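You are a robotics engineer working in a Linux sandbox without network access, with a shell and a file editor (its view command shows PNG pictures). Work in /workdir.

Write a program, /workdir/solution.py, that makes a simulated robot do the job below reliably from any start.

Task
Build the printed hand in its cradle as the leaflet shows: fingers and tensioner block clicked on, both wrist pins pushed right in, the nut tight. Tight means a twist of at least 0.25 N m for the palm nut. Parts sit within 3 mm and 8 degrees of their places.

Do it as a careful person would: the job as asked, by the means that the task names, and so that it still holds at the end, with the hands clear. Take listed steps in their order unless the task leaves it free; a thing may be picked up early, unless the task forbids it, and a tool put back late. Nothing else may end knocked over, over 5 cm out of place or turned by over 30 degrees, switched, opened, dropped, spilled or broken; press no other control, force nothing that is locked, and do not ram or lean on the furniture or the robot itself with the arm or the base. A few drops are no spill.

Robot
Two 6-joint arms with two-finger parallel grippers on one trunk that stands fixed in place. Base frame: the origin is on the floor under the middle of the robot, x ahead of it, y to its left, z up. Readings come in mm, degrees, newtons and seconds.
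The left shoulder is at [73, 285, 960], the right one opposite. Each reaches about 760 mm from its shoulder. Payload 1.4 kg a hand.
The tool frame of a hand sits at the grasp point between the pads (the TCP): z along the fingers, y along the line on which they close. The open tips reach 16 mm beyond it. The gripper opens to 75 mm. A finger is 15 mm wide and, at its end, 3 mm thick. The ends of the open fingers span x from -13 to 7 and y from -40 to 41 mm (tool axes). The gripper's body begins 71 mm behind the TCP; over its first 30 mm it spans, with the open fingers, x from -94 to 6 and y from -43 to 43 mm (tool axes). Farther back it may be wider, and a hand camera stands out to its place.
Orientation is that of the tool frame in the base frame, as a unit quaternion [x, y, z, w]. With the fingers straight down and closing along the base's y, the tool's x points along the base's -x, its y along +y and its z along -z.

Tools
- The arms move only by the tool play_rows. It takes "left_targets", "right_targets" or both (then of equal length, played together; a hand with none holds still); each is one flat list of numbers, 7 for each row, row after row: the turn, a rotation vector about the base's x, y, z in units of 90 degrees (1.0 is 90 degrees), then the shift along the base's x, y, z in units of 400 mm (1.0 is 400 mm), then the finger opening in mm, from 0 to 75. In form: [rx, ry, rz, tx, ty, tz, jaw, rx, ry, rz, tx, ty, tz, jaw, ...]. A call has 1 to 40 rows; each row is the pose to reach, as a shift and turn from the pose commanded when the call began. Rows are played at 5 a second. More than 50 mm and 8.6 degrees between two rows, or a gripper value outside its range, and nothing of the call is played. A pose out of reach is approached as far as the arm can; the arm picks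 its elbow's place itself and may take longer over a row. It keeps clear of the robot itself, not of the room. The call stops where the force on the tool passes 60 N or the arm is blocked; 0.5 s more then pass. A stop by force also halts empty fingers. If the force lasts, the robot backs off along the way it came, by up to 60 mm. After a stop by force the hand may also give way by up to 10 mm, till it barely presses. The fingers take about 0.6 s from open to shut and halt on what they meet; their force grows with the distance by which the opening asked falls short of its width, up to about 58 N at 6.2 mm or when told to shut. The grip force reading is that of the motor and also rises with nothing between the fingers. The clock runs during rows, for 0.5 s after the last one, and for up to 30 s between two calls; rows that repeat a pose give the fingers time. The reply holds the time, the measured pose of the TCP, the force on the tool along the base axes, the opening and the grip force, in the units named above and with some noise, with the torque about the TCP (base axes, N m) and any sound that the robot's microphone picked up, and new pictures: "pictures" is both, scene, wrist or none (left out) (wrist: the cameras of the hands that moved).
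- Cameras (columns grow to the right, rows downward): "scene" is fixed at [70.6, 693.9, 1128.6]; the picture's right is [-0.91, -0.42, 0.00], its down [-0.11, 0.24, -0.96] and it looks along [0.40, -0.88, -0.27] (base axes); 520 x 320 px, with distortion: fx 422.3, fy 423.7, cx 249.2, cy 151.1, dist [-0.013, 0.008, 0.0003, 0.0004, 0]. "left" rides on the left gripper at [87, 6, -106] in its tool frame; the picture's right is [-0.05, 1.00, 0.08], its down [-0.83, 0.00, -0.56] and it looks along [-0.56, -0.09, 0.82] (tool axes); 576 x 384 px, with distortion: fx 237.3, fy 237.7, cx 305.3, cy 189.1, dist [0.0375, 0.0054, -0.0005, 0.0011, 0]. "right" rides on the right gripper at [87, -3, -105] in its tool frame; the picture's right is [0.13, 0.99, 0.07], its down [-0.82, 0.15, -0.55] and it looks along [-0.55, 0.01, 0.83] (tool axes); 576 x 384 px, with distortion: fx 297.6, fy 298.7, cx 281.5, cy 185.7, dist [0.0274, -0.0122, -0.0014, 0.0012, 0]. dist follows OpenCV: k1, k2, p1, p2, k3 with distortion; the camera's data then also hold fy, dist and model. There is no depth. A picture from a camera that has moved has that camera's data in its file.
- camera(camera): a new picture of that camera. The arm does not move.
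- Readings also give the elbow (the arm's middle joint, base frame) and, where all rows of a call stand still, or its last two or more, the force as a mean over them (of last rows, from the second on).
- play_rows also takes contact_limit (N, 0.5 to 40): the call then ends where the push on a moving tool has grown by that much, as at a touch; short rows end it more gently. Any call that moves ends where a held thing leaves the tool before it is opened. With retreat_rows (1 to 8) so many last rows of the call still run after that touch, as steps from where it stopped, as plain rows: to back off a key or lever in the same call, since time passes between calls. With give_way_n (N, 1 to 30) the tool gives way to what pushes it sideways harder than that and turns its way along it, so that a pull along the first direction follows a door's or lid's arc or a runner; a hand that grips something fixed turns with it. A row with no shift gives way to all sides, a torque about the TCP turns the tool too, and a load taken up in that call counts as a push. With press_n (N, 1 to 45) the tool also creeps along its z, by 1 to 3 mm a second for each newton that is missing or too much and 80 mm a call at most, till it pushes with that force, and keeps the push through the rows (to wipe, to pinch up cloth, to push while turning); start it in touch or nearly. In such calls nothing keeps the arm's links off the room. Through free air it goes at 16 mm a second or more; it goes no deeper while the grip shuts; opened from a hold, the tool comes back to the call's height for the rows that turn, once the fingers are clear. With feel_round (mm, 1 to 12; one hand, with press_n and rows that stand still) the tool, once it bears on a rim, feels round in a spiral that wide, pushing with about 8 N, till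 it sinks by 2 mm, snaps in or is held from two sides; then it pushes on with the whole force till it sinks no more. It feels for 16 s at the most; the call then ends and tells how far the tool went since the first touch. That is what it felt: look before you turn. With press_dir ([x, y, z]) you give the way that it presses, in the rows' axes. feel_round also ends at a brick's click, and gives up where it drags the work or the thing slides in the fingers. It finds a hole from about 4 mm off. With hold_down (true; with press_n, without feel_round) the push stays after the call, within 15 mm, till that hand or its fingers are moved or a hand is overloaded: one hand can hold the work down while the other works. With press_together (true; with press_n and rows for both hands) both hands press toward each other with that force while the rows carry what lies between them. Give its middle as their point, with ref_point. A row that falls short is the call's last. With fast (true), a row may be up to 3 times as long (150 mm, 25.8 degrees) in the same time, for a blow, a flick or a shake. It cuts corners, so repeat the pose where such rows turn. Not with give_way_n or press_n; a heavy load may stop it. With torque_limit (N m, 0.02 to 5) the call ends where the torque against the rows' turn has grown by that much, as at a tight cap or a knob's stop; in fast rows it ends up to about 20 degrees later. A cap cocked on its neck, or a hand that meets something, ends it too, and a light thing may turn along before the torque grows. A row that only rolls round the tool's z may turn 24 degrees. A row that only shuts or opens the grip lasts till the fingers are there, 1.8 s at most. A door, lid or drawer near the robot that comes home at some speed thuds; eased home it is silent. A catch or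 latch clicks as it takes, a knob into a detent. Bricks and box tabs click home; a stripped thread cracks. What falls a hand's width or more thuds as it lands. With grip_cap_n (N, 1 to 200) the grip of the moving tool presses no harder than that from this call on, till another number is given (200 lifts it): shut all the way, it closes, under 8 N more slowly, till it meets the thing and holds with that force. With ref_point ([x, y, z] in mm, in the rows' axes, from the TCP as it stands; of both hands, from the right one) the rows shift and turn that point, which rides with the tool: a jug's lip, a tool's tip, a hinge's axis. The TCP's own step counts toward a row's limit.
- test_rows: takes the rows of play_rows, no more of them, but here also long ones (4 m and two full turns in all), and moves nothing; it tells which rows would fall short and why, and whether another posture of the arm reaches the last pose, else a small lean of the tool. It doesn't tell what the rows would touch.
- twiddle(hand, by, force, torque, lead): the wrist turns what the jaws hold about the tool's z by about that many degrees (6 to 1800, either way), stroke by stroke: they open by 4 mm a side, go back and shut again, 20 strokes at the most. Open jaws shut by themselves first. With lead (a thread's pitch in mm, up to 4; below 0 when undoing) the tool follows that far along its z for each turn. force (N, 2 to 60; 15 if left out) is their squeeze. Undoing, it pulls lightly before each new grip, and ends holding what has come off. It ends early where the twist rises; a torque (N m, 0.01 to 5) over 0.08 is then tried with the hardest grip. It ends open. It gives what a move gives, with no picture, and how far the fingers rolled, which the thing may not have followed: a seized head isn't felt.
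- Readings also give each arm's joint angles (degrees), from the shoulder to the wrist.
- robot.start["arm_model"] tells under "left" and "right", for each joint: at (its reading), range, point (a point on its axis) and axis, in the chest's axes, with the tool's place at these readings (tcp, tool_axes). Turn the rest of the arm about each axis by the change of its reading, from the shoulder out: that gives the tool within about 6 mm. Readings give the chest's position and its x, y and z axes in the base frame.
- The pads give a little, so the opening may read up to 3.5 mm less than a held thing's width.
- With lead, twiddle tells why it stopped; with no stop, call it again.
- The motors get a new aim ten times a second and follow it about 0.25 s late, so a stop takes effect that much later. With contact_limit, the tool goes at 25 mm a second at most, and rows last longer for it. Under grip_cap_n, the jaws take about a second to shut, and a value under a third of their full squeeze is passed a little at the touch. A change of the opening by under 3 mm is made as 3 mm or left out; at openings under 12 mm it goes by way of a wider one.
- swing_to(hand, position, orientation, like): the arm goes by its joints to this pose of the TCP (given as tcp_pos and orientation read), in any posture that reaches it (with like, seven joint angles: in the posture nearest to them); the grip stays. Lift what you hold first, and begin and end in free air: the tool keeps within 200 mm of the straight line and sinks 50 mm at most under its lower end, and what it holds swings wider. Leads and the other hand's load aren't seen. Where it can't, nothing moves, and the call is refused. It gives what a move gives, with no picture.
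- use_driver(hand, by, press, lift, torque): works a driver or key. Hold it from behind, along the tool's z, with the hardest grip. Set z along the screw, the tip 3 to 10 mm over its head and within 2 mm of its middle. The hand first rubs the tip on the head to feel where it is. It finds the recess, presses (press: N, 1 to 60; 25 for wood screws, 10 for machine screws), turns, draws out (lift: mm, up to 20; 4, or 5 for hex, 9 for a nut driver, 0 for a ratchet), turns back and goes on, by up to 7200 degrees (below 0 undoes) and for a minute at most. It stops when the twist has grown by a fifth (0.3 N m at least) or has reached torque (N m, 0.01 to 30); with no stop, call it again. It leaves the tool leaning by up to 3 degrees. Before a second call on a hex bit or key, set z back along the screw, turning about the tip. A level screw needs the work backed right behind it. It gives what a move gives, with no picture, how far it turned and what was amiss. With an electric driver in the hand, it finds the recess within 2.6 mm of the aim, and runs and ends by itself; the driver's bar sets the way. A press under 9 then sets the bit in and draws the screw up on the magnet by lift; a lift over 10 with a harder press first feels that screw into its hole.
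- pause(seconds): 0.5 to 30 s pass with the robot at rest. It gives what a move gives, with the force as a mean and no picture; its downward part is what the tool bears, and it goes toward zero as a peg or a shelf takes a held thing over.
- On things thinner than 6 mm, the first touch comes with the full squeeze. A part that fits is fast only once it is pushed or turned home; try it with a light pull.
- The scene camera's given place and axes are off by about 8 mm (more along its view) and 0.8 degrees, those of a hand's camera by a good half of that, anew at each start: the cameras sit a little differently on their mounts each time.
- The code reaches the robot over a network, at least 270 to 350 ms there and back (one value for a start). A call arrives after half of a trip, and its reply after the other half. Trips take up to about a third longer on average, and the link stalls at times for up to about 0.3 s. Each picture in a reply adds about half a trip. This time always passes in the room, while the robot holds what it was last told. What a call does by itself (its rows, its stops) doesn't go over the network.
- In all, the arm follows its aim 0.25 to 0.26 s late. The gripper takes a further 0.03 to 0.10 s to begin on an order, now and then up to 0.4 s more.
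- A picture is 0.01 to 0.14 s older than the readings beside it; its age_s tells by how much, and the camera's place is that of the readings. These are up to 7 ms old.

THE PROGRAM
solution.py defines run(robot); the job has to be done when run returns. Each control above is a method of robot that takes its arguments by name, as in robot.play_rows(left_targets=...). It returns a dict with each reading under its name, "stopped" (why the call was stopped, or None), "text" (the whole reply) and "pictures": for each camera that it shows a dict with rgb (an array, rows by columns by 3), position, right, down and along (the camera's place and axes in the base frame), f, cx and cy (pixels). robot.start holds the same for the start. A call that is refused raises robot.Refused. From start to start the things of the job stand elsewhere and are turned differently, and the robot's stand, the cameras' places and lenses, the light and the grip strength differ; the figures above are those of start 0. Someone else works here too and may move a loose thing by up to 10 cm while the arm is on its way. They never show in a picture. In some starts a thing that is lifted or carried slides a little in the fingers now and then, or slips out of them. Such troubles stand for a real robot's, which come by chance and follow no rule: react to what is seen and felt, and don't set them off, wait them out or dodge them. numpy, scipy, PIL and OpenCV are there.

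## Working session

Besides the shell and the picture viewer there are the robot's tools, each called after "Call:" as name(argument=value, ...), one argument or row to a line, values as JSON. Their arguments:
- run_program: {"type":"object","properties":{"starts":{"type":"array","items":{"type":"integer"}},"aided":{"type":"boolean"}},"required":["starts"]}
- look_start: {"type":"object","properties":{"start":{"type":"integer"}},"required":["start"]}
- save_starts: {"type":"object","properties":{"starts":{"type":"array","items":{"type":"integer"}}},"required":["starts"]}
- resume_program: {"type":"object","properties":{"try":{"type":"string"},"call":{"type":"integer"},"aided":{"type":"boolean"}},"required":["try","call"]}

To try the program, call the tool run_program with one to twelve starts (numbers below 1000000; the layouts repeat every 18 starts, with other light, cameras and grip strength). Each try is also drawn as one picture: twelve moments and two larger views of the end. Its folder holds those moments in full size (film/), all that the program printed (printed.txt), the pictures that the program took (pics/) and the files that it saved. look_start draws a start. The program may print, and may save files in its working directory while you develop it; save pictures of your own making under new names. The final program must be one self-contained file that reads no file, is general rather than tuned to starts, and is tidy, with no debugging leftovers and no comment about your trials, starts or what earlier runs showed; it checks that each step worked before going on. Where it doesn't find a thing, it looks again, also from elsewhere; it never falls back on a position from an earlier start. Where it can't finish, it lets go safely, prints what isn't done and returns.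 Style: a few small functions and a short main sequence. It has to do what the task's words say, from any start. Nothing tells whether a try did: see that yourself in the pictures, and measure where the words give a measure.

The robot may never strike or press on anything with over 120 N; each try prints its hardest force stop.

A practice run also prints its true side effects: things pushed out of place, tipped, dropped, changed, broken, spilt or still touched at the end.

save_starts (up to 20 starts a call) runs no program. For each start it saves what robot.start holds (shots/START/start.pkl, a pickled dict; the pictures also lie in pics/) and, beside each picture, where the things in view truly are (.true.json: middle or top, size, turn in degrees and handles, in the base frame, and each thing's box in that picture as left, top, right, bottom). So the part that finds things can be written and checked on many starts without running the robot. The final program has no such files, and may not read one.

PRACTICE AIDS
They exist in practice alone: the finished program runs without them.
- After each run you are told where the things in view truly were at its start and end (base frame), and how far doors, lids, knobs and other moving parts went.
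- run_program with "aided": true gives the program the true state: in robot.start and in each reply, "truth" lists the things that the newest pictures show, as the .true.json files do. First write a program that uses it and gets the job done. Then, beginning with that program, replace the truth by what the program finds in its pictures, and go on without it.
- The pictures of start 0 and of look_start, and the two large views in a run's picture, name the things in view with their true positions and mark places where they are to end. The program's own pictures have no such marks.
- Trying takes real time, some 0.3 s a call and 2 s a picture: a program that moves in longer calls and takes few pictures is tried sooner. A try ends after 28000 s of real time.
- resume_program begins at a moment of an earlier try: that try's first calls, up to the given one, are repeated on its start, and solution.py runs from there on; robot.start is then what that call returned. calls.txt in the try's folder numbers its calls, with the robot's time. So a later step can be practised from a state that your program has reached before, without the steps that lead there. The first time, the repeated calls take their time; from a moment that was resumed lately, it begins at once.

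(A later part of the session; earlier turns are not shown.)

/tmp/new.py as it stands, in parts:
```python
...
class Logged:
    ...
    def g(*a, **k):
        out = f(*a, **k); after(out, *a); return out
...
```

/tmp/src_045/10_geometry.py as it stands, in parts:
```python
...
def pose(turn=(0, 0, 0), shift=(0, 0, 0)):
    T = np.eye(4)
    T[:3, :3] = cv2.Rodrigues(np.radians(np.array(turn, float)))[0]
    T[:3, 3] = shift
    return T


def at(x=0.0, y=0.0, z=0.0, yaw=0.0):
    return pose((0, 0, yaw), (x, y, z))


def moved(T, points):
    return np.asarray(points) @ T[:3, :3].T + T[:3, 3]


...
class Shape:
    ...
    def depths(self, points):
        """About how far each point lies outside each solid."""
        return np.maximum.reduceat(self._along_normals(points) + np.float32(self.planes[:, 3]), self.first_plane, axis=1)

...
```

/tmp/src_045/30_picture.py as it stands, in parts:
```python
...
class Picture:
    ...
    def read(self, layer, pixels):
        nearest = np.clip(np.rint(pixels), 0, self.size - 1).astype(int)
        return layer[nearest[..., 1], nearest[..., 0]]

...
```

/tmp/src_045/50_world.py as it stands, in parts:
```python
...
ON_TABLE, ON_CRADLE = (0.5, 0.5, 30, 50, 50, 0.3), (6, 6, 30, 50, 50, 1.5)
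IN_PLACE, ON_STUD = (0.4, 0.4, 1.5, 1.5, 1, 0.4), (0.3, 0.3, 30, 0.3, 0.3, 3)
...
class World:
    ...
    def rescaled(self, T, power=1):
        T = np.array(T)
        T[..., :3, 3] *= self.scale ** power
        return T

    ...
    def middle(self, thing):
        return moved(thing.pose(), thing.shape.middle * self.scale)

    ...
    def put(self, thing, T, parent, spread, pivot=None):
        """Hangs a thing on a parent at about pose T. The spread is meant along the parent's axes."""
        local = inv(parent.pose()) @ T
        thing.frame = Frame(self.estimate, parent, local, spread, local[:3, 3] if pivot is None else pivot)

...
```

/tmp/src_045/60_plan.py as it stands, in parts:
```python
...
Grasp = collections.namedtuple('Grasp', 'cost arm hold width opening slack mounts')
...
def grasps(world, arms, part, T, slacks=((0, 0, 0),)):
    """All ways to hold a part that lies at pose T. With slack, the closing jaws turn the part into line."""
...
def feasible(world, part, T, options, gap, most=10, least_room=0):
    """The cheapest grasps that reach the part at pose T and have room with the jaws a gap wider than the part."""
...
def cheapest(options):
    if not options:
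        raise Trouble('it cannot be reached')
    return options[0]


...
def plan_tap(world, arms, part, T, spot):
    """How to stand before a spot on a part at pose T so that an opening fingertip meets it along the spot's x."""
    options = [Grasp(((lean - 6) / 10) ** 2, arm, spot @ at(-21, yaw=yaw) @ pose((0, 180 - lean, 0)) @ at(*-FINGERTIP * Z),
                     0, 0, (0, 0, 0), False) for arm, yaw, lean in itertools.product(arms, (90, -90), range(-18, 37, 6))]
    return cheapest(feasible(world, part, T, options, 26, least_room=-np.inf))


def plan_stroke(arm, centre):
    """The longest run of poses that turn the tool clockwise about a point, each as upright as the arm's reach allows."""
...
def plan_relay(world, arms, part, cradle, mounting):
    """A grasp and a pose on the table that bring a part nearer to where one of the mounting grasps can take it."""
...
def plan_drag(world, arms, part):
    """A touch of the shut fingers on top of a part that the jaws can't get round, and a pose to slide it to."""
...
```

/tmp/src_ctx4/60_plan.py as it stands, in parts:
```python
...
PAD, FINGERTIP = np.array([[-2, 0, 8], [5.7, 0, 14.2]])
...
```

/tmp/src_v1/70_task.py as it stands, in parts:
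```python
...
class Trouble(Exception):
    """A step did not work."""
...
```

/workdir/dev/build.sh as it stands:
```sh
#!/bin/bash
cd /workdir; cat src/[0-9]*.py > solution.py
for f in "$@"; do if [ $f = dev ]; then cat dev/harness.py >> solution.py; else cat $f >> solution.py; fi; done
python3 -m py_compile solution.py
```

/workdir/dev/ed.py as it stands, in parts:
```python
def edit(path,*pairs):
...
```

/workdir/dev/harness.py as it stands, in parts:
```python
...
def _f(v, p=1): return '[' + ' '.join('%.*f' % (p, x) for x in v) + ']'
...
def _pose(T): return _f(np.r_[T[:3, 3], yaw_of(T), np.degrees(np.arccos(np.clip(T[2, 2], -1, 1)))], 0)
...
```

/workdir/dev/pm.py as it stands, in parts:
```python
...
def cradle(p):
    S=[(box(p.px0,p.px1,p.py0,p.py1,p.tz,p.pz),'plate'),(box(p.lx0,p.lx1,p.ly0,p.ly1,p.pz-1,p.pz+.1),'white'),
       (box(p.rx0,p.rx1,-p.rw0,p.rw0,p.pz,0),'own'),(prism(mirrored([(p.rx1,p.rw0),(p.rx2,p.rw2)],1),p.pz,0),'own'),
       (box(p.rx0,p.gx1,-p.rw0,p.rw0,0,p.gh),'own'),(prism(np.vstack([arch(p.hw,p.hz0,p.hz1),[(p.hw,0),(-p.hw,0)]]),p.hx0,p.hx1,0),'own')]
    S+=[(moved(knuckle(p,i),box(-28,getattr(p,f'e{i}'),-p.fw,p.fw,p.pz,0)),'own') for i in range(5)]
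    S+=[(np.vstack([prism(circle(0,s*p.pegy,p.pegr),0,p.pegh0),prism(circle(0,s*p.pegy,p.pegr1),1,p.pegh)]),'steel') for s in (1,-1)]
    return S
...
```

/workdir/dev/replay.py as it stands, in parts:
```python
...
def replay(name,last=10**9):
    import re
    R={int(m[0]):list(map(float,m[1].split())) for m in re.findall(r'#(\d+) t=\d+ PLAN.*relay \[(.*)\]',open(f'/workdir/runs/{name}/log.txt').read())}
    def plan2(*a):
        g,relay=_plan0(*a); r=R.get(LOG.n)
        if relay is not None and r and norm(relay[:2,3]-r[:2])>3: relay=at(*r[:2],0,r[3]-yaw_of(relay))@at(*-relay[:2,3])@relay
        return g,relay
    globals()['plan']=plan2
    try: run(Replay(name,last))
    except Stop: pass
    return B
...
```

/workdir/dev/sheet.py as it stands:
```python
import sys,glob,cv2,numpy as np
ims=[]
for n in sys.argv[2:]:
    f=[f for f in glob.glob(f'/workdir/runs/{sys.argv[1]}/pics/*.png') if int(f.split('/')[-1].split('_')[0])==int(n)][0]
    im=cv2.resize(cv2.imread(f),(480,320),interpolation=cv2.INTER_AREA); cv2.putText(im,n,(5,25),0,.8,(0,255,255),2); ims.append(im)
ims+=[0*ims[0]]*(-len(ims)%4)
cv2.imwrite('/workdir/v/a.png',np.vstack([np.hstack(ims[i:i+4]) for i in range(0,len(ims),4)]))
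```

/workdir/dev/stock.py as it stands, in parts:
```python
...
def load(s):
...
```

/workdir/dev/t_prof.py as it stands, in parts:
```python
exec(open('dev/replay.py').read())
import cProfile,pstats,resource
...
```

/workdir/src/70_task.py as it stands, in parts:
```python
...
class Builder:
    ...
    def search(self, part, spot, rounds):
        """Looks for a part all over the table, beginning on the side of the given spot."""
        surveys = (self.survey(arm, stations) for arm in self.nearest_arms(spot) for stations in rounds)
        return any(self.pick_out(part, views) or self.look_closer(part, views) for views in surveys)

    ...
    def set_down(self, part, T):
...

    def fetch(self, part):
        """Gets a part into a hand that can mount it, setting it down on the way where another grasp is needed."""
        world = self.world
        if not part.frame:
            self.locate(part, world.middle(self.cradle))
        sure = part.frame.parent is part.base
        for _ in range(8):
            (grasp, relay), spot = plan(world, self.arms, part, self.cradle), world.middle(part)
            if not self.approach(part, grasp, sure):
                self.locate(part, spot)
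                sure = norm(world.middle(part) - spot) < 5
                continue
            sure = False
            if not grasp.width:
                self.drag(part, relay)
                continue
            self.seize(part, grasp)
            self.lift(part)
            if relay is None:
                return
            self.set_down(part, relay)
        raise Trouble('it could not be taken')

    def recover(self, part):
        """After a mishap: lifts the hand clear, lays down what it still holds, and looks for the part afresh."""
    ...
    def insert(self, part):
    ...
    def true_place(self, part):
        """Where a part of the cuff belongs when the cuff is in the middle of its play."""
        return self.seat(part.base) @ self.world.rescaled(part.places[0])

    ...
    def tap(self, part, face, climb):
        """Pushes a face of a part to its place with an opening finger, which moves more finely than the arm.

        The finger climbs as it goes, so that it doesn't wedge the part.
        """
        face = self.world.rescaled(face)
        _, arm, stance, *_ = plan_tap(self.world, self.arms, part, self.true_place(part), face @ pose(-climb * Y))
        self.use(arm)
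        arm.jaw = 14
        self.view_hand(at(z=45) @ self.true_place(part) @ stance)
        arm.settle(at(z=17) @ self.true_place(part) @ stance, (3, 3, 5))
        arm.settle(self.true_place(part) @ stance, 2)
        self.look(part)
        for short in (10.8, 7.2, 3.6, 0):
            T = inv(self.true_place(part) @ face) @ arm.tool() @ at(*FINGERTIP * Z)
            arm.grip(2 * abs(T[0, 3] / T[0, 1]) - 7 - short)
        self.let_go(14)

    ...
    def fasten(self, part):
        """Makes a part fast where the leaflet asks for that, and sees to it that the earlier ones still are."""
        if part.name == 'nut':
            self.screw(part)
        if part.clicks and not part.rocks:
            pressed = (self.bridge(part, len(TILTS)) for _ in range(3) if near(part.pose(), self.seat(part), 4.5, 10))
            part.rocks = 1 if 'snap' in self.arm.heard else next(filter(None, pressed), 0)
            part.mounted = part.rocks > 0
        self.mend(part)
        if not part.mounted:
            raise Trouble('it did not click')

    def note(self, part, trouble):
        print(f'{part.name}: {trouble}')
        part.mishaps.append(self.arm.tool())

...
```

View /workdir/v/a.png

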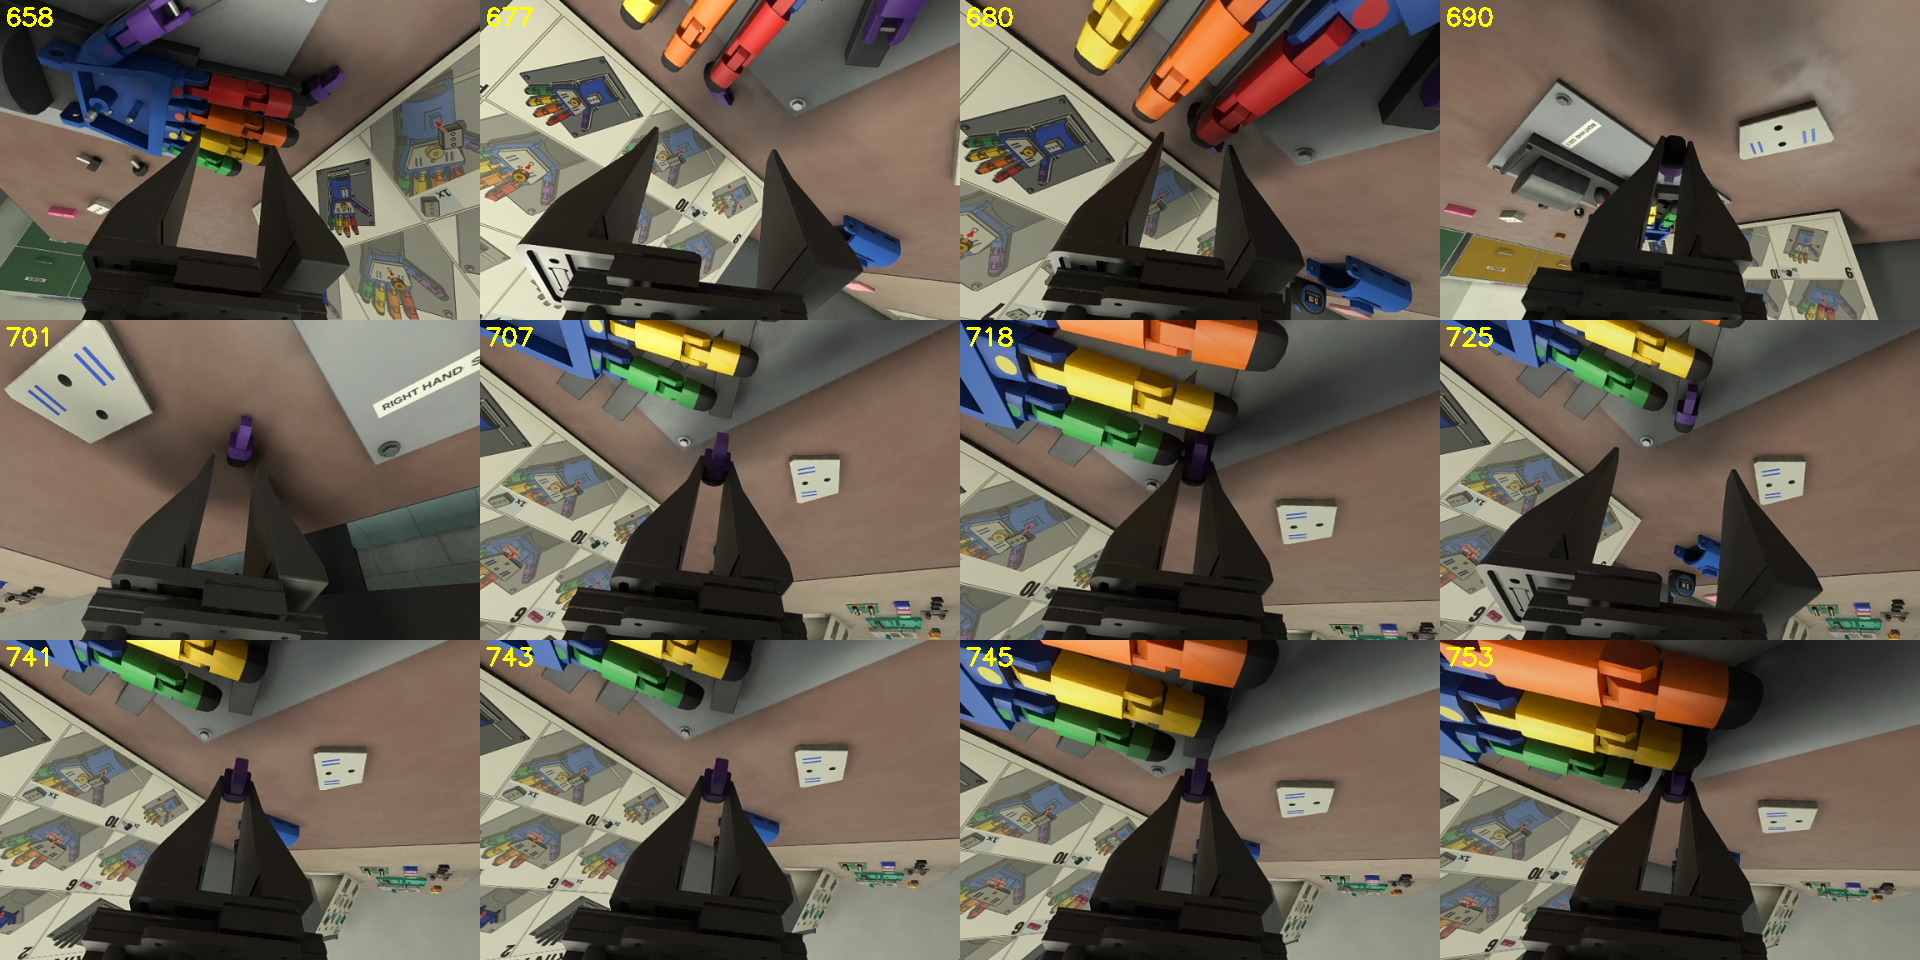

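```bash
cd /workdir && python3 dev/sheet.py 045_start234 687 825 916 1016; cat src/60_plan.py
```

```text
# ---------------------------------------------------------------- the parts, in the leaflet's order

SIDES_AND_BACK = 90 * X, -90 * X, 180 * X
FIRMLY, HARD = 45, 55  # how the fingertips press, in N
# Where a fingertip can hold the hand down.
ON_PALM = [(46, y, 20.7) for y in range(-40, 41, 10)] + [(27.7, 0, 27), (15, -37.3, 20.7), (20, 38.7, 20.7), (-10.5, 26, 20.7)]
ON_LINKS = [moved(knuckle, (x, 0, 18.1)) for knuckle, *_ in FINGERS.values() for x in (-16, 13, 24)]


class Part(Thing):
    """A loose part. It goes to its place on a base from an offset, the entry, where it may first touch.

    Each grip is a point, a closing direction and a width; those as wide as the first serve to mount the part.
    For a part that clicks on, clicks is the force with which it may be pressed down while it is held.
    """

    def __init__(self, name, colour, solids, base, place, entry, grips, falls=(), turns=(0,), lean=12, clicks=0):
        super().__init__(name, colour, solids)
        self.base, self.places, self.entry = base, [place @ at(yaw=turn) for turn in turns], entry
        self.grips, self.lean, self.clicks = grips, lean, clicks
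        self.touched, self.mounted, self.done, self.mishaps = False, False, False, []
        self.axes, self.rocks = [], 0  # what the pressing fingers have rocked about, and how far before it clicked on
        self.rests += [self.touching(pose(fall)) for fall in falls]


def finger_part(name, colour, solids, base, place, end):
    grips = [((20, 0, 9.5), Y, 16.4), ((17, 0, 9), Z, 18), ((end / 2 - 3.6, 0, 9), X, end + 7.3)]  # the first clears the fork
    return Part(f'{colour} {name}', colour, solids, base, place, 13 * Z, grips, SIDES_AND_BACK, clicks=22)


def wrist_pin(name, cuff, side):
    solids = [(prism(circle(0, 0, 9.6, 6), -11.1, 0, 0), 'own'), (prism(circle(0, 0, 2.9), 0, 16.2, 0), 'steel')]
    return Part(name, 'black', solids, cuff, at(54.4, 41.5 * side, 14.4, -90 * side), 16 * side * Y,
                [((-12.5, 0, 0), Y, 19.2), ((3, 0, 0), X, 28.2), ((-2, 0, 0), Y, 18)], [-90 * Y], lean=-24)


def kit(cradle):
    palm = Part('palm', 'blue', palm_solids(), cradle, at(), 8.5 * Z,
                [((3.5, 0, 14), unit(Y + skew * X), 14.8) for skew in (0, 0.5, -0.5)] + [((-22, 0, 12), Y, 64.6)])
    links = [finger_part('link', colour, link_solids(length), palm, knuckle, length + 7.3)
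             for colour, (knuckle, length, _, _) in FINGERS.items()]
    for link in links[:3]:
        link.clicks = 12  # more would tip the palm, or pry an earlier link off
    tips = [finger_part('tip', link.colour, tip_solids(length), link, at(joint), length)
            for link, (_, joint, length, _) in zip(links, FINGERS.values())]
    bar = Part('tendon bar', 'pink', [slab(6.9, 24.4, 14.2), dot(0, 0, 3.6, 14.2)], palm, at(27.7, 0, 4.1), 23 * Z,
               [((0, 0, 10), Y, 48.8), ((0, 0, 8), X, 13.8), ((0, 0, 7), Z, 14.6)], (90 * Y, -90 * Y), (0, 180))
    cover = Part('cover', 'white', cover_solids(), palm, at(0, 0, 20.7), 16.6 * Z, [((14.9, 0, 7.5), X, 53)])
    nut = Part('nut', 'brass', [(prism(circle(0, 0, 12.4, 24), 0, 11.4), 'own'), dot(0, 0, 3.2, 11.4)], palm,
               at(2.2, 0, 37.3), 1 * Z, [((0, 0, 8.5), Y, 24.8), ((0, 0, 5.7), Z, 11.4)], [90 * Y], range(0, 360, 20), lean=0)
    cuff = Part('cuff', 'blue', cuff_solids(), palm, at(-78.2), 24 * Z,
                [((0, 0, 52), Y, 14.6), ((0, 0, 52), X, 25.4), ((54, 37, 15), Y, 6), ((54, -37, 15), Y, 6)])
    pins = [wrist_pin('first wrist pin', cuff, -1), wrist_pin('second wrist pin', cuff, 1)]
    block = Part('tensioner block', 'white', block_solids(), cuff, at(z=43.1), 9.7 * Z,
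                 [((0, 0, 10), Y, 27.6), ((0, 0, 9), X, 39.6), ((0, 0, 8.5), Z, 17.4)], SIDES_AND_BACK, (0, 180), clicks=4)
    return [palm, *links, *tips, bar, cover, nut, cuff, *pins, block]


# ---------------------------------------------------------------- planning

TRUNK = Shape([(box(-100, 166, -440, 440, 789, 864), 'own')]
              + [(prism(circle(60, y, 70), 864, 1040), 'own') for y in (300, -300)], 100)
Grasp = collections.namedtuple('Grasp', 'cost arm hold width opening slack mounts')


@functools.cache
def gripper_points(side, opening):
    bulk = [box(-94, 0, -45, 45, -90, -69), prism(circle(-44, 0, 36, 8), -200, -90), box(0, 99, -20, 20, -131, -112)]
    shape = Shape(jaw_solids(side, opening) + [(corners, 'bulk') for corners in bulk], 4)
    return np.vstack([shape.points, shape.corners])


def clearance(world, arm, T, opening, part, part_pose):
    """The room that the open gripper has at pose T, with the part lying at part_pose."""
    points = gripper_points(arm.side, round(min(opening, 75)))
    as_read = moved(arm.foot.base @ forward(arm.joints(T)), points)
    allowance, points = 0.05 * norm((points - PAD) * (1, 0.3, 1), axis=1), moved(T, points)
    room = np.minimum(points[:, 2] - world.level + 6 - allowance, world.distances(points, part, part_pose))
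    from_trunk = TRUNK.depths(np.vstack([points, as_read])).min()
    return min((room - allowance).min(), from_trunk, from_trunk / 3)


def grasps(world, arms, part, T, slacks=((0, 0, 0),)):
    """All ways to hold a part that lies at pose T. With slack, the closing jaws turn the part into line."""
    down = -T[2, :3]
    for (number, (point, axis, width)), sign in itertools.product(enumerate(part.grips), (1, -1)):
        if abs(axis @ down) > 0.5:
            continue
        square = at(*np.multiply(point, world.scale))
        square[:3, 0], square[:3, 1] = unit(np.cross(sign * axis, down)), sign * axis
        square[:3, 2] = np.cross(square[:3, 0], square[:3, 1])
        faces = np.ptp(part.shape.corners @ square[:3, 2::-1], axis=0)
        allowed = [slack for slack in slacks if all(np.radians(np.abs(slack)) * width < faces / 2)]
        for lean in range(-54, 61, 6):
            hold = square @ pose((0, -lean, 0)) @ at(*-PAD * (part.lean != 0, 1, 1))
            deepest = ((moved(hold, [(5.7, 0, 14.2), (-6.4, 0, 14.2)]) - square[:3, 3]) @ down).max()
            hold = at(*(6 * world.scale - deepest) * down) @ hold
            mounts = width == part.grips[0][2] and down[2] < -0.9 and abs(lean - part.lean) <= (24 if part.lean else 0)
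            for arm, slack, place in itertools.product(arms, allowed, part.places[:len(part.places) // 2 or 1]):
                cost = 4 * (number > 0) + ((lean - part.lean) / 10) ** 2 + norm(slack)
                across = (width * world.scale + 14 * abs(np.sin(np.radians(slack[2])))) / np.cos(np.radians(slack[2]))
                yield Grasp(cost, arm, inv(part.places[0]) @ place @ hold, width * world.scale, across,
                            hold[:3, :3].T @ square[:3, :3] @ slack, mounts and not any(slack))


def tool_pose(grasp, T):
    tool = T @ grasp.hold @ pose(grasp.slack, PAD) @ at(*-PAD)
    return at(z=any(grasp.slack) * abs(tool[2, 1]) * grasp.opening / 2) @ tool


def feasible(world, part, T, options, gap, most=10, least_room=0):
    """The cheapest grasps that reach the part at pose T and have room with the jaws a gap wider than the part."""
    opened = [grasp._replace(opening=grasp.opening + gap) for grasp in options]
    rated = [grasp._replace(cost=grasp.cost + grasp.arm.strain(tool) + 15 * sum(near(tool, other, 60, 15) for other in part.mishaps) ** 2)
             for grasp in opened for tool in [tool_pose(grasp, T)]]
    chosen = []
    for grasp in sorted(rated, key=cost_of):
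        if grasp.cost < np.inf and sum(other.arm is grasp.arm for other in chosen) < most:
            room = clearance(world, grasp.arm, tool_pose(grasp, T), grasp.opening, part, T)
            if room > least_room:
                chosen.append(grasp._replace(cost=grasp.cost + max(3 - room, 0) ** 2))
    return sorted(chosen, key=cost_of)


def cost_of(option):
    return option[0]


def cheapest(options):
    if not options:
        raise Trouble('it cannot be reached')
    return options[0]


def mountings(world, arms, part):
    """The grasps with which a part can be put in its place."""
    found = []
    for place in part.places[:2]:
        T, before = (part.base.pose() @ world.rescaled(at(*part.entry * share) @ place) for share in (0, 1.5))
        found += feasible(world, part, T, [grasp._replace(cost=1.5 * grasp.cost + min(grasp.arm.strain(before @ grasp.hold), 12))
                                           for grasp in grasps(world, arms, part, T) if grasp.mounts], 4)
    if not found:
        raise Trouble('its place cannot be reached')
    return sorted(found, key=cost_of)


def pickups(world, arms, part, most=10):
    slacks = [(0, 0, 0)] + [(roll, 0, yaw) for roll in (-24, -12, 0, 12, 24) for yaw in (-40, -20, 0, 20, 40) if roll or yaw]
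    for allowed, gap, least_room in ((slacks[:1], 12, 0), (slacks, 9, 0), (slacks, 7, -2.5)):
        found = feasible(world, part, part.pose(), grasps(world, arms, part, part.pose(), allowed), gap, most, least_room)
        if found:
            break
    return found


def plan_lift(world, arm, part):
    """A small shift that gets a gripped part and the fingertips out from under whatever overhangs them."""
    fingers = gripper_points(arm.side, round(arm.opening))
    points = np.vstack([moved(part.pose(), part.shape.corners * world.scale), moved(arm.tool(), fingers[fingers[:, 2] > -10])])
    swept = np.vstack([points + height * Z for height in range(8, 50, 8)])
    shifts = [0 * Z, *(shift for reach in (5, 10, 15) for shift in prism(circle(0, 0, reach, 8), 2, 2)[:8])]
    return max(shifts, key=lambda shift: min(world.distances(swept + shift, part, at()).min(), 3) - norm(shift) / 5)


def straddling(a, b, lean):
    """The tool's pose with a fingertip on each of two points."""
    T = at(*(a + b) / 2)
    T[:3, 0], T[:3, 1] = unit(np.cross(Z, b - a)), unit(b - a)
    T[:3, 2] = np.cross(T[:3, 0], T[:3, 1])
    return T @ pose((0, -lean, 0)) @ at(-5.7 if lean > 0 else 6.4, 0, -14.2)


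def effort(arm, T, force=0):
    """What it costs an arm to be at pose T and press down there."""
    q = arm.joints(T)
    ahead, turn = arm.pushing(q, -force * Z, FINGERTIP) if strain(q) < np.inf else (0 * q, 0)
    return arm.strain(T) + min(strain(q + ahead), 30) + norm(ahead) / 3 + 4 * max(turn - 27, 0) + 16 * (1 + T[2, 2])


def plan_bridge(world, arms, part, seat, palm):
    """How to press a part on with the fingertips: the arm, its pose and opening, the point to load and the axis to rock about.

    On a finger's part, one fingertip presses while the other keeps the palm from tipping.
    """
    spot = seat @ world.rescaled(at(part.shape.middle[0], 0, 18))
    if part.colour in FINGERS:
        anchors = moved(inv(spot) @ palm.pose(), np.multiply(ON_PALM + ON_LINKS * (part.base is not palm), world.scale))
        stances = [(abs(b[1]) / 5 - 550 / b[0], 0 * b, b, unit(b)) for b in anchors if b[0] < -30 and norm(b) < 77]
    else:
        stances = [(0, 6 * axis, -6 * axis, 0 * axis) for axis in (X, Y)]
    options = []
    for (cost, a, b, back), arm, way, lean in itertools.product(stances, arms, (1, -1), range(-21, 46, 6)):
        T, axis = straddling(*moved(spot, (a, b)[::way]), lean), spot[:3, :3] @ np.cross(back, Z)
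        options.append((cost + effort(arm, T, HARD) + 3 * sum(norm(axis - tried) < 0.14 for tried in part.axes),
                        arm, T, norm(b - a) - 2.7, moved(spot, 14 * back), axis))
    return cheapest(sorted(options, key=cost_of))[1:]


def plan_overview(arms, palm):
    """An arm and a pose with its camera over the hand's middle line, from where both wrist pins show against the plate."""
    poses = [palm.pose() @ at(-24, 0, 68, yaw) @ pose((0, 180 - lean, 0), (lean + ahead, 0, 0))
             for yaw, lean, ahead in itertools.product((0, 180), range(-12, 31, 6), (10, 30))]
    return min(itertools.product(arms, poses), key=lambda option: effort(*option))


def plan_tap(world, arms, part, T, spot):
    """How to stand before a spot on a part at pose T so that an opening fingertip meets it along the spot's x."""
    options = [Grasp(((lean - 6) / 10) ** 2, arm, spot @ at(-21, yaw=yaw) @ pose((0, 180 - lean, 0)) @ at(*-FINGERTIP * Z),
                     0, 0, (0, 0, 0), False) for arm, yaw, lean in itertools.product(arms, (90, -90), range(-18, 37, 6))]
    return cheapest(feasible(world, part, T, options, 26, least_room=-np.inf))


def plan_stroke(arm, centre):
    """The longest run of poses that turn the tool clockwise about a point, each as upright as the arm's reach allows."""
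    tilts = [pose(lean * unit(np.cross((centre - arm.foot.base)[:3, 3], Z)), centre[:3, 3]) for lean in np.arange(0, 4, 0.25)]
    poses = np.array([[tilt @ at(yaw=yaw) @ pose(180 * X) @ at(2.5, 0, -10) for tilt in tilts] for yaw in range(0, 360, 7)])
    poses = poses[np.arange(len(poses)), (arm.strain(poses) < np.inf).argmax(1)]
    poses = poses[np.argsort(arm.joints(poses)[:, 5])]
    return max(np.split(poses, np.flatnonzero(arm.strain(poses) == np.inf)), key=len)[1:]


def cells(points):
    """Columns and rows in a map of the table."""
    return np.int32((points[:, :2] + (0, 1100)) / 2)


def free_poses(world, part, cradle, rest):
    """Poses on the table, lying on the given face, that leave a part room; and that room."""
    lying = world.rescaled(at(*-moved(rest, part.shape.middle)[:2]) @ rest)
    poses = np.vstack([shifted(at(450, 0, world.level, yaw) @ lying, around(260, 20), around(900, 20))
                       for yaw in range(0, 360, 15)])
    free = np.zeros((1100, 450), np.uint8)
    cv2.fillConvexPoly(free, cells(moved(cradle.pose(), [(220, 520, 0), (-98, 520, 0), (-160, 0, 0), (-98, -520, 0), (220, -520, 0)])), 1)
    free[:, :95] = 0
    for thing in world.things:
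        if thing.frame and thing is not part:
            cv2.fillConvexPoly(free, cv2.convexHull(cells(moved(thing.pose(), thing.shape.corners * world.scale))), 0)
    rim = part.shape.corners[ConvexHull(moved(rest, part.shape.corners)[:, :2]).vertices]
    probes = np.vstack([rim, part.shape.skin[:int(part.shape.radius)]])
    distances, room = 2 * cv2.distanceTransform(free, cv2.DIST_L2, 5), np.inf
    for probe in np.insert(probes * world.scale, 3, 1, axis=1):
        column, row = cells(poses @ probe).T
        room = np.minimum(room, distances[row, column])
    return poses[room > 8], room[room > 8]


def plan_rest(world, arm, part, cradle):
    """A pose on the table where an arm can lay down the part that it holds."""
    poses, room = free_poses(world, part, cradle, nearest_rest(part.rests, part.pose()))
    return poses[(arm.strain(poses @ inv(part.frame.local())) - np.minimum(room, 60) + 99 * (poses[:, 0, 3] < 300)).argmin()]


def has_room(world, part, grasp, T):
    return clearance(world, grasp.arm, T @ grasp.hold, grasp.width + 12, part, T) > 0


def tipping(world, part, options, before, after):
    """A part that is turned from one face to another is let go a little early, and tips over by itself.

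    Returns its pose at that moment, seen from where it comes to lie, and the grasps that can get it there.
    """
    early = world.rescaled(inv(after) @ part.touching(pose(twist(before @ inv(after))[:3] / 4) @ after))
    afield = at(1500, 0, world.level) @ [world.rescaled(before), world.rescaled(after) @ early]
    return early, [grasp for grasp in options for upward in [(afield[1] @ grasp.hold)[2]]
                   if upward[2] < -0.45 and abs(upward[1]) < 0.3 and all(has_room(world, part, grasp, T) for T in afield)]


def plan_relay(world, arms, part, cradle, mounting):
    """A grasp and a pose on the table that bring a part nearer to where one of the mounting grasps can take it."""
    now = nearest_rest(part.rests, part.pose())
    first = pickups(world, arms, part, 10 if now is part.rests[0] else 60)
    for rest in sorted(part.rests, key=lambda rest: (-round(rest[2, 2]), rest is not now)):
        early, usable = tipping(world, part, first, now, rest)
        onward = [grasp for better in part.rests if round(better[2, 2] - rest[2, 2]) == 1
                  for grasp in tipping(world, part, grasps(world, arms, part, rest), rest, better)[1]] or mounting
        if not usable:
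            continue
        poses, room = free_poses(world, part, cradle, rest)
        leaving = np.array([grasp.cost + 10 * (1 + (rest @ early @ grasp.hold)[2, 2]) + grasp.arm.strain(poses @ early @ grasp.hold)
                            for grasp in usable])
        taking = np.array([grasp.cost + grasp.arm.strain(poses @ grasp.hold) for grasp in onward])
        costs = (leaving.min(0) + taking.min(0) + 10 * ramp(room, 40, 8)
                 + norm(poses[:, :2, 3] - part.pose()[:2, 3], axis=1) / 200 + 4 * ramp(poses[:, 0, 3], 340, 240))
        for i in np.argsort(costs)[:min(300, np.isfinite(costs).sum())]:
            grasp, T = usable[leaving[:, i].argmin()], poses[i] @ early
            if has_room(world, part, grasp, T) and has_room(world, part, onward[taking[:, i].argmin()], poses[i]):
                return grasp, T
    return None


def plan_drag(world, arms, part):
    """A touch of the shut fingers on top of a part that the jaws can't get round, and a pose to slide it to."""
    T, skin = part.pose(), moved(part.pose(), part.shape.skin * world.scale)
    top = min(skin[skin[:, 2] > skin[:, 2].max() - 1.5], key=lambda point: norm(point - world.middle(part)))
    touches = []
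    for arm, bearing, lean, roll in itertools.product(arms, range(0, 360, 30), range(10, 61, 10), range(0, 360, 30)):
        tool = at(*top, bearing) @ pose((0, 180 - lean, 0)) @ at(*-FINGERTIP * Z, roll)
        touches.append(Grasp(lean / 5, arm, inv(T) @ at(z=abs(tool[2, :2]) @ (6, 3) + 1) @ tool, 0, 0, (0, 0, 0), False))
    touches, options = feasible(world, part, T, touches, 0, 30), []
    for length, bearing in itertools.product((40, 80, 120, 160), range(0, 360, 20)):
        shifts = np.outer(np.arange(length, 0, -20), at(yaw=bearing)[:3, 0])
        path = [at(*shift) @ T for shift in shifts]
        if all(world.distances(skin + shift, part, at()).min() > 0 for shift in shifts):
            options += [(grasp.cost + length / 8, path)
                        for grasp in feasible(world, part, path[0], grasps(world, arms, part, path[0]), 22, 1)[:1]]
    return next(((touch, path[0]) for _, path in sorted(options, key=cost_of) for touch in touches
                 if all(feasible(world, part, step, [touch], 0) for step in path)), None)


def plan(world, arms, part, cradle):
    """How to take a part next: a grasp, and where to set it down first if it can't go straight to its place."""
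    options = mountings(world, arms, part)
    for margin in (8, np.inf):
        onward = [grasp for grasp in options if grasp.cost < options[0].cost + margin]
        alike = [grasp._replace(hold=inv(place) @ part.places[0] @ grasp.hold) for grasp in onward for place in part.places]
        direct = feasible(world, part, part.pose(), alike, 8) if part.pose()[2, 2] > 0.9 else []
        relayed = None if direct and direct[0].cost < options[0].cost + 55 else plan_relay(world, arms, part, cradle, onward)
        if relayed:
            break
        if direct:
            return direct[0], None
    if not relayed or any(relayed[0].slack) and relayed[0].cost > 50:
        relayed = plan_drag(world, arms, part) or relayed
    if not relayed:
        raise Trouble('it cannot be reached')
    return relayed
```

View /workdir/v/a.png

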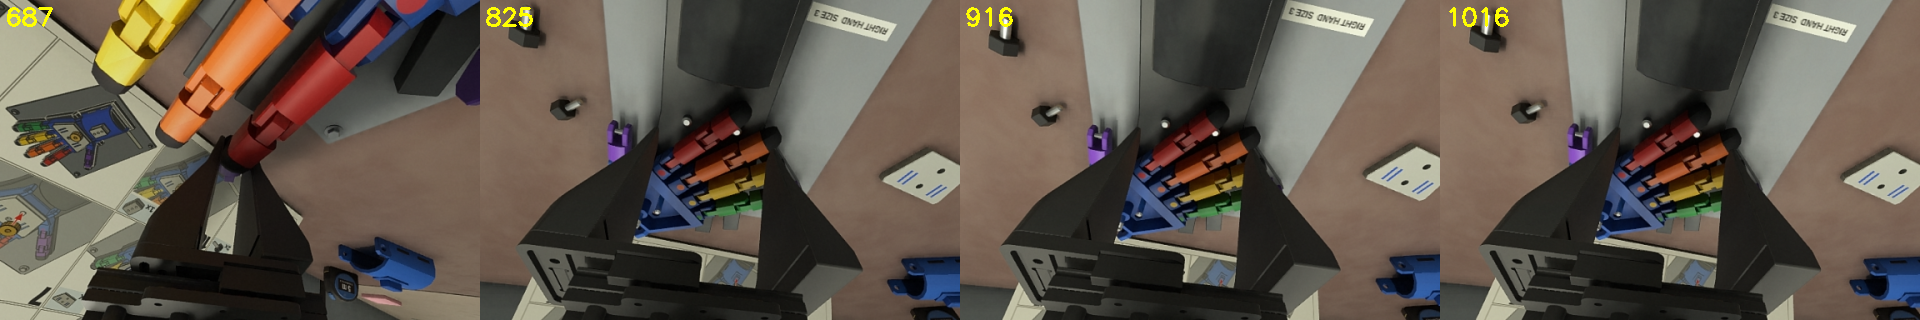

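```bash
cd /workdir
cat dev/t_all.py; cat dev/stock.py; sed -n '/^FINGERS/,/^$/p' src/20_shapes.py; sed -n '/^def cradle_solids/,/^$/p' src/20_shapes.py; ls /tmp/*.pkl data/stock* 2>/dev/null | tr '\n' ' ' | cut -c1-600
```

```text
exec(open('dev/stock.py').read())
import io; OUT=sys.stdout; sys.stdout=io.StringIO()
for s in map(int,sys.argv[1:]):
    b,w=load(s); out=[]
    for p in b.parts:
        seq=''
        try:
            for k in range(4):
                if not p.frame: seq='?'; g=mountings(w,b.arms,p)[0]; break
                g,relay=plan(w,b.arms,p,b.cradle); seq+='%s%.0f'%(g.arm.side[0],g.cost)+'DRAG'*(not g.width)
                g.arm.tool=lambda:p.pose()@g.hold; g.arm.opening=g.width; sh=plan_lift(w,g.arm,p); del g.arm.tool
                seq+='~%s'%_f(g.slack,0)*int(any(g.slack))+'^%.0f'%norm(sh[:2])*int(any(sh))
                if relay is None: break
                w.put(p,relay,w.table,ON_TABLE)
        except Trouble as t: seq+='FAIL'
        w.put(p,p.base.pose()@w.rescaled(p.places[0]),p.base,IN_PLACE)
        if p.clicks:
            arm,T,o,*a=plan_bridge(w,b.arms,p,p.pose(),b.parts[0])
            seq+='/%s%.0f,%.0f'%(arm.side[0].upper(),arm.strain(T),np.degrees(np.arccos(-T[2,2])))
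        if p.name=='cuff':
            arm,T=plan_overview(b.arms,b.parts[0]); seq+='/O%s%.0f,%.0f,%.0f'%(arm.side[0].upper(),arm.strain(T),np.degrees(np.arccos(-T[2,2])),T[0,0])
        if p.name=='nut': seq+='/%d'%(7*len(plan_stroke(g.arm,p.pose()@at(z=7))))
        out.append(seq)
    print(s,*out,flush=True,file=OUT)
# offline: rebuild a Builder from data/stock{S}.p (no pictures)
import sys,pickle,json
exec(compile(open('solution.py').read(),'solution.py','exec'))
def load(s):
    global LOG
    L=pickle.load(open(f'runs/007_start{s}/log.pkl','rb'))
    class LOG: start=L[0]; n=0; truth=None
    b=Builder(LOG); w=b.world; D=pickle.load(open(f'data/stock{s}.p','rb'))
    w.estimate.x[:]=D['x'][:len(w.estimate.x)]
    w.things.append(Thing('leaflet','white',[(prism([(0,0),(155,277),(155,0)],-218,218,1)/w.scale,'own')],6))
    for t,T in zip(w.things,D['poses']):
        if T is not None: w.put(t,T,w.table,ON_TABLE)
    return b,w
def why(b,p,only=True):
  w=b.world
  for T in (b.cradle.pose()@w.rescaled(p.places[0]),p.pose()):
    for g in grasps(w,b.arms,p,T):
      if g.mounts or not only:
        P=tool_pose(g,T)
        if g.arm.strain(P)<1e9: print(g.arm.side,round(g.cost,1),g.arm.joints(P).round(),g.arm.strain(P).round(1),round(clearance(w,g.arm,P,g.width+4,p,T),1),round(clearance(w,g.arm,P,g.width+12,p,T),1),twist(g.hold)[3:],g.hold[:3,0].round(2))
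    print()
def built(b,n):
    w=b.world
    for p in b.parts[:n]: w.put(p,b.cradle.pose()@w.rescaled(p.places[0]),b.cradle.frame,IN_PLACE)
def blockers(b,p,n=6,gap=8,slacks=None):
    w=b.world; T=p.pose(); out=[]
    slacks=slacks or [(r,0,y) for r in (-24,-12,0,12,24) for y in (-20,0,20)]
    for g in grasps(w,b.arms,p,T,slacks):
        P=tool_pose(g,T); st=g.arm.strain(P)
        if st<1e9: out.append((clearance(w,g.arm,P,g.width+gap,p,T),st,g,P))
    out.sort(key=lambda o:-o[0]); things=w.things
    for c,st,g,P in out[:n]:
        w.things=[]; who=[('table/trunk',round(clearance(w,g.arm,P,g.width+gap,p,T),1))]
        for t in things:
            w.things=[t]; r=clearance(w,g.arm,P,g.width+gap,p,T)
            if r<min(1,who[0][1]-.06): who.append((t.name,round(r,1)))
        w.things=things
        print('  ',g.arm.side,'w%.0f'%g.width,g.slack,'z',P[:3,2].round(2),'x',P[:3,0].round(2),'st %.0f'%st,g.arm.joints(P).round(),[(a,float(x)) for a,x in who])
FINGERS = {  # knuckle, length of the link, of the tip, and of the cradle's rest
    'green': (at(67.7, -39.1, 0, -12), 38.0, 35.5, 69.5),
    'yellow': (at(75.0, -13.1, 0, -4), 46.4, 42.3, 84.0),
    'orange': (at(77.1, 13.1, 0, 3), 48.7, 45.8, 89.3),
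    'red': (at(71.8, 39.1, 0, 10), 44.1, 42.3, 81.8),
    'purple': (at(22.1, 60.2, 0, 46), 35.7, 33.8, 64.3)}

def cradle_solids():
    return ([(box(-145.5, 135.3, -95.2, 132.5, -19.8, -13.9), 'own'), (box(-104.3, -92.3, 52.2, 124.7, -15, -13.8), 'dot'),
             (box(-132, -1.7, -46.8, 46.8, -13.9, 0), 'rest'), (box(-132, -128, -46.8, 46.8, 0, 4.9), 'rest'),
             (prism(mirrored([(-1.7, 46.8), (66, 55.6)], 1), -13.9, 0), 'rest'),
             (prism(arch(34, 15.5, 37), -113.3, -49.8, 0), 'rest')]
            + [(moved(knuckle, box(-28, rest, -9.9, 9.9, -13.9, 0)), 'rest') for knuckle, _, _, rest in FINGERS.values()]
            + [(prism(circle(0, 22.2 * side, 2.7), 0, 8.5), 'steel') for side in (1, -1)])

/tmp/hue_022_start40.pkl /tmp/hue_023_start42.pkl /tmp/hue_023_start45.pkl /tmp/hue_023_start49.pkl /tmp/hue_023_start50.pkl /tmp/hue_023_start51.pkl /tmp/hue_023_start52.pkl /tmp/hue_030_start36.pkl /tmp/hue_030_start37.pkl /tmp/hue_030_start38.pkl /tmp/hue_030_start39.pkl /tmp/hue_030_start41.pkl /tmp/hue_030_start43.pkl /tmp/hue_030_start44.pkl /tmp/hue_030_start46.pkl /tmp/hue_030_start47.pkl /tmp/hue_030_start48.pkl /tmp/hue_039_start109.pkl /tmp/hue_039_start112.pkl /tmp/hue_039_start114.pkl /tmp/hue_039_start115.pkl /tmp/hue_039_start117.pkl /tmp/hue_039_start118.pkl /tmp/hue_039_start1
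```

```bash
cd /workdir && ls runs/04[0-3]*/log.pkl | sed 's/.*runs.//;s/.log.pkl//' | tr '\n' ' '; cat > dev/mkstock.py <<'E'
exec(open('dev/replay.py').read())
import io,re; OUT=sys.stdout; sys.stdout=io.StringIO()
for name in sys.argv[1:]:
    txt=open(f'runs/{name}/log.txt').read()
    b=replay(name,int(re.search(r'#(\d+) t=\d+ PLAN palm',txt)[1])); w=b.world
    pickle.dump({'x':w.estimate.x,'poses':[t.pose() if t.frame else None for t in w.things],'start':LOG.start},open(f'data/stock{int(name[9:])%18+18}.p','wb'))
    print(name,[t.name for t in w.things if not t.frame],file=OUT)
E
python3 - <<'E'
s=open('/workdir/dev/stock.py').read()
s=s.replace("""    L=pickle.load(open(f'runs/007_start{s}/log.pkl','rb'))
    class LOG: start=L[0]; n=0; truth=None
    b=Builder(LOG); w=b.world; D=pickle.load(open(f'data/stock{s}.p','rb'))""","""    D=pickle.load(open(f'data/stock{s}.p','rb'))
    class LOG: start=D.get('start') or pickle.load(open(f'runs/007_start{s}/log.pkl','rb'))[0]; n=0; truth=None
    b=Builder(LOG); w=b.world""")
open('/workdir/dev/stock.py','w').write(s)
E
dev/build.sh dev; A=$(ls -d runs/04[0-3]_start{171,117,135,153,189}/log.pkl 2>/dev/null | tail -1 | cut -d/ -f2); echo $A; (python3 dev/mkstock.py 044_start211 044_start213 $A &) ; python3 dev/mkstock.py 044_start214 044_start215 043_start190; sleep 15
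```

```text
043_start173 043_start174 043_start176 043_start182 043_start185 043_start186 043_start188 043_start190 043_start191 043_start192 043_start209 043_start210 
044_start211 []
044_start213 []
044_start214 []
044_start215 []
043_start190 []
```

```bash
cd /workdir && cat > /tmp/g1.py <<'E'
exec(open('dev/stock.py').read())
from scipy.spatial.distance import cdist
for s in [*range(18,27),*range(28,36)]:
    b,w=load(s); loose={p:(moved(p.pose(),p.shape.skin*w.scale),moved(inv(b.cradle.pose()),w.middle(p))/w.scale) for p in b.parts if p.frame}
    for p in b.parts: w.put(p,p.base.pose()@w.rescaled(p.places[0]),p.base,IN_PLACE)
    H=np.vstack([moved(p.pose(),p.shape.skin*w.scale) for p in b.parts[:11]])
    out=[(cdist(S[:,:2],H[:,:2]).min(),p.name,m) for p,(S,m) in loose.items()]
    taps=[]
    for yaw in (0,180):
        blk=b.parts[-1]
        try: g=plan_tap(w,b.arms,blk,b.true_place(blk),w.rescaled(at(yaw=yaw)@at(-19.7,0,13))@pose(-14*Y)); taps.append('%s%.0f'%(g.arm.side[0],g.cost))
        except Trouble: taps.append('NO')
    print(s%18,taps,*['%s %.0f %s;'%(n,d,_f(m[:2],0)) for d,n,m in sorted(out,key=lambda o:o[0]) if d<55])
E
python3 /tmp/g1.py
```

```text
0 ['r0', 'r1'] purple tip 0 [168 63];
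1 ['r5', 'r0'] second wrist pin 8 [150 83];
2 ['r6', 'r0'] first wrist pin 32 [102 149]; yellow link 48 [115 -144]; tendon bar 55 [27 -132];
3 ['r9', 'r0']
4 ['r1', 'r1'] yellow tip 42 [164 128]; red tip 44 [136 -116];
5 ['r2', 'r0'] green link 51 [67 -129];
6 ['r0', 'NO'] green tip 42 [150 129]; red link 50 [45 -113];
7 ['l0', 'l8'] yellow link 9 [191 24]; purple link 23 [167 -73];
8 ['r5', 'r0'] red link 23 [182 -74]; purple tip 46 [101 -114]; second wrist pin 48 [212 76];
10 ['r1', 'r0'] purple link 19 [174 82]; tendon bar 46 [29 169];
11 ['l0', 'NO'] second wrist pin 37 [104 -106];
12 ['r0', 'l11'] cuff 49 [35 218];
13 ['r2', 'r0']
14 ['l0', 'l4'] purple tip 36 [173 116]; tensioner block 37 [122 -124]; second wrist pin 49 [-24 -101];
15 ['r6', 'r0'] green tip 4 [171 59];
16 ['r1', 'r4'] tendon bar 52 [31 -111]; cover 54 [17 204];
17 ['r0', 'r1'] red tip 13 [165 -81]; tensioner block 47 [165 128];
```

```bash
cd /workdir && python3 - <<'E'
import sys; sys.path.insert(0,'/workdir/dev'); from ed import edit
edit('src/60_plan.py',
(("def plan_tap(","def plan_stroke("),'''def plan_tap(world, arms, part, T, face, climb):
    """How to stand before a face of a part at pose T so that an opening fingertip meets it climbing, as far as reach allows."""
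    options = [Grasp(8 * less + ((lean - 6) / 10) ** 2, arm,
                     face @ pose((less - climb) * Y) @ at(-21, yaw=yaw) @ pose((0, 180 - lean, 0)) @ at(*-FINGERTIP * Z),
                     0, 0, (0, 0, 0), False)
               for arm, less, yaw, lean in itertools.product(arms, (0, 5, 10, 15), (90, -90), range(-18, 37, 6))]
    return cheapest(feasible(world, part, T, options, 26, least_room=-np.inf))


'''),
('''def plan(world, arms, part, cradle):
''','''def beneath(world, part, other, T, margin):
    """Tells whether, seen from above, a part comes within a margin of another one at pose T."""
    points = moved(world.rescaled(inv(T) @ part.pose(), -1), part.shape.skin)
    return other.shape.depths(points * (1, 1, 0) + other.shape.middle * Z).min() < margin


def plan_aside(world, arms, part, cradle):
    """A grasp and a free pose on the table for a part that isn't needed yet."""
    relayed = plan_relay(world, arms, part, cradle, [grasp for grasp in grasps(world, arms, part, at()) if grasp.mounts])
    return cheapest(relayed and [relayed])


def plan(world, arms, part, cradle):
'''),
('''    if not relayed or any(relayed[0].slack) and relayed[0].cost > 50:
        relayed = plan_drag(world, arms, part) or relayed
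    if not relayed:
        raise Trouble('it cannot be reached')
    return relayed
''','''    overhung = any(beneath(world, part, tip, tip.pose(), 3) for tip in world.things if 'tip' in tip.name and tip.done)
    if not relayed or any(relayed[0].slack) and relayed[0].cost > 50 or overhung and part.pose()[2, 3] < world.level + 13:
        relayed = plan_drag(world, arms, part) or relayed
    return cheapest(relayed and [relayed])
'''))
edit('src/70_task.py',
("self.true_place(part), face @ pose(-climb * Y))","self.true_place(part), face, climb)"),
('''    def fetch(self, part):
        """Gets a part into a hand that can mount it, setting it down on the way where another grasp is needed."""
''','''    def fetch(self, part, planner=plan):
        """Gets a part into a hand that can mount it, setting it down on the way where another grasp is needed."""
'''),
("spot = plan(world, self.arms, part, self.cradle), world","spot = planner(world, self.arms, part, self.cradle), world"),
('''            if relay is None:
                return
            self.set_down(part, relay)
        raise Trouble('it could not be taken')
''','''            if relay is not None:
                self.set_down(part, relay)
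            if relay is None or planner is plan_aside:
                return
        raise Trouble('it could not be taken')

    def make_room(self, part):
        """Moves aside what a part will overhang, since that could later not be lifted without the hand."""
        for other in self.parts:
            if other is not part and other.frame and not other.touched and beneath(self.world, other, part, self.place(part), 10):
                try:
                    self.fetch(other, plan_aside)
                except Trouble as trouble:
                    self.note(other, trouble)
                    self.recover(other)
'''),
('''                if not part.mounted:
                    self.fetch(part)
''','''                if not part.mounted:
                    self.make_room(part)
                    self.fetch(part)
'''))
s=open('src/70_task.py').read()
s=s.replace('''        for other in self.parts:
            if other is not part and other.frame and not other.touched and beneath(self.world, other, part, self.place(part), 10):''','''        T = part.base.pose() @ self.world.rescaled(part.places[0])
        for other in self.parts:
            if other is not part and other.frame and not other.touched and beneath(self.world, other, part, T, 10):''')
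open('src/70_task.py','w').write(s)
s=open('dev/t_all.py').read()
s=s.replace("""        try:
            for k in""","""        try:
            for o in b.parts:
                if o is not p and o.frame and not o.touched and beneath(w,o,p,p.base.pose()@w.rescaled(p.places[0]),10) and not os.environ.get('NOASIDE'):
                    g,relay=plan_aside(w,b.arms,o,b.cradle); seq+='{%s %s%.0f %s %s}'%(o.name,g.arm.side[0],g.cost,_f(g.slack,0),_pose(relay)); o.touched=True; w.put(o,relay,w.table,ON_TABLE)
            p.touched=True
            for k in""").replace("import io;","import io,os;").replace("        if p.clicks:","        p.done=True\n        if p.clicks:")
open('dev/t_all.py','w').write(s)
E
dev/build.sh dev; (NOASIDE=1 python3 dev/t_all.py 18 19 35 > /tmp/a1.txt &); python3 dev/t_all.py 18 19 35; python3 /tmp/g1.py | cut -c1-20 | tr '\n' ' '; echo; cat /tmp/a1.txt
```

```text
18 r4 r8r2/R0,9 r3/R0,9 r0r2/R0,9 r4/R0,9 r0r2/R0,9 r11/R0,15 r5/R0,21 r11/R0,21 {purple tip r26 [10 0 -6] [536 -49 744 -120 0]}l0r4/R0,15 r0r2/R0,15 r3 r5 r16r2/245 l8r3/OR0,0,-1 r10 r5 r2/R0,9
19 l3r4 ?/R0,15 r2r2/R0,17 r8/R0,17 r2/R0,15 r12/R0,15 r2/R0,15 r4r2/R0,15 l2r2/R0,9 {second wrist pin r15 [11 0 4] [531 -142 749 120 0]}r0r2/R0,9 r2/R0,9 r5r3 r5 r1/238 r8/OR0,0,-1 r15 r13 r4/R0,9
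35 l7r2 r14r3/R0,9 r0r3/R0,15 r3/R0,16 r19/R0,15 r3/R0,9 r0r3/R0,15 r4/R0,21 l0r3/R0,15 r9/R0,15 r3/R0,9 r3r3 r5 r7r2/238 r2/OR0,0,-1 r18 r37r2 r4/R0,9

18 r4 r8r2/R0,9 r3/R0,9 r0r2/R0,9 r4/R0,9 r0r2/R0,9 r11/R0,15 r5/R0,21 r11/R0,21 l0r4/R0,15 r6DRAG^5r7r2/R0,15 r3 r5 r16r2/245 l8r3/OR0,0,-1 r10 r5 r2/R0,9
19 l3r4 ?/R0,15 r2r2/R0,17 r8/R0,17 r2/R0,15 r12/R0,15 r2/R0,15 r4r2/R0,15 l2r2/R0,9 r0r2/R0,9 r2/R0,9 r5r3 r5 r1/238 r8/OR0,0,-1 r15 r22~[12 0 1]r2 r4/R0,9Traceback (most recent call last):
  File "/tmp/g1.py", line 11, in <module>
    try: g=plan_tap(w,b.arms,blk,b.true_place(blk),w.rescaled(at(yaw=yaw)@at(-19.7,0,13))@pose(-14*Y)); taps.append('%s%.0f'%(g.arm.side[0],g.cost))
           ~~~~~~~~^^^^^^^^^^^^^^^^^^^^^^^^^^^^^^^^^^^^^^^^^^^^^^^^^^^^^^^^^^^^^^^^^^^^^^^^^^^^^^^^^^^
TypeError: plan_tap() missing 1 required positional argument: 'climb'
```

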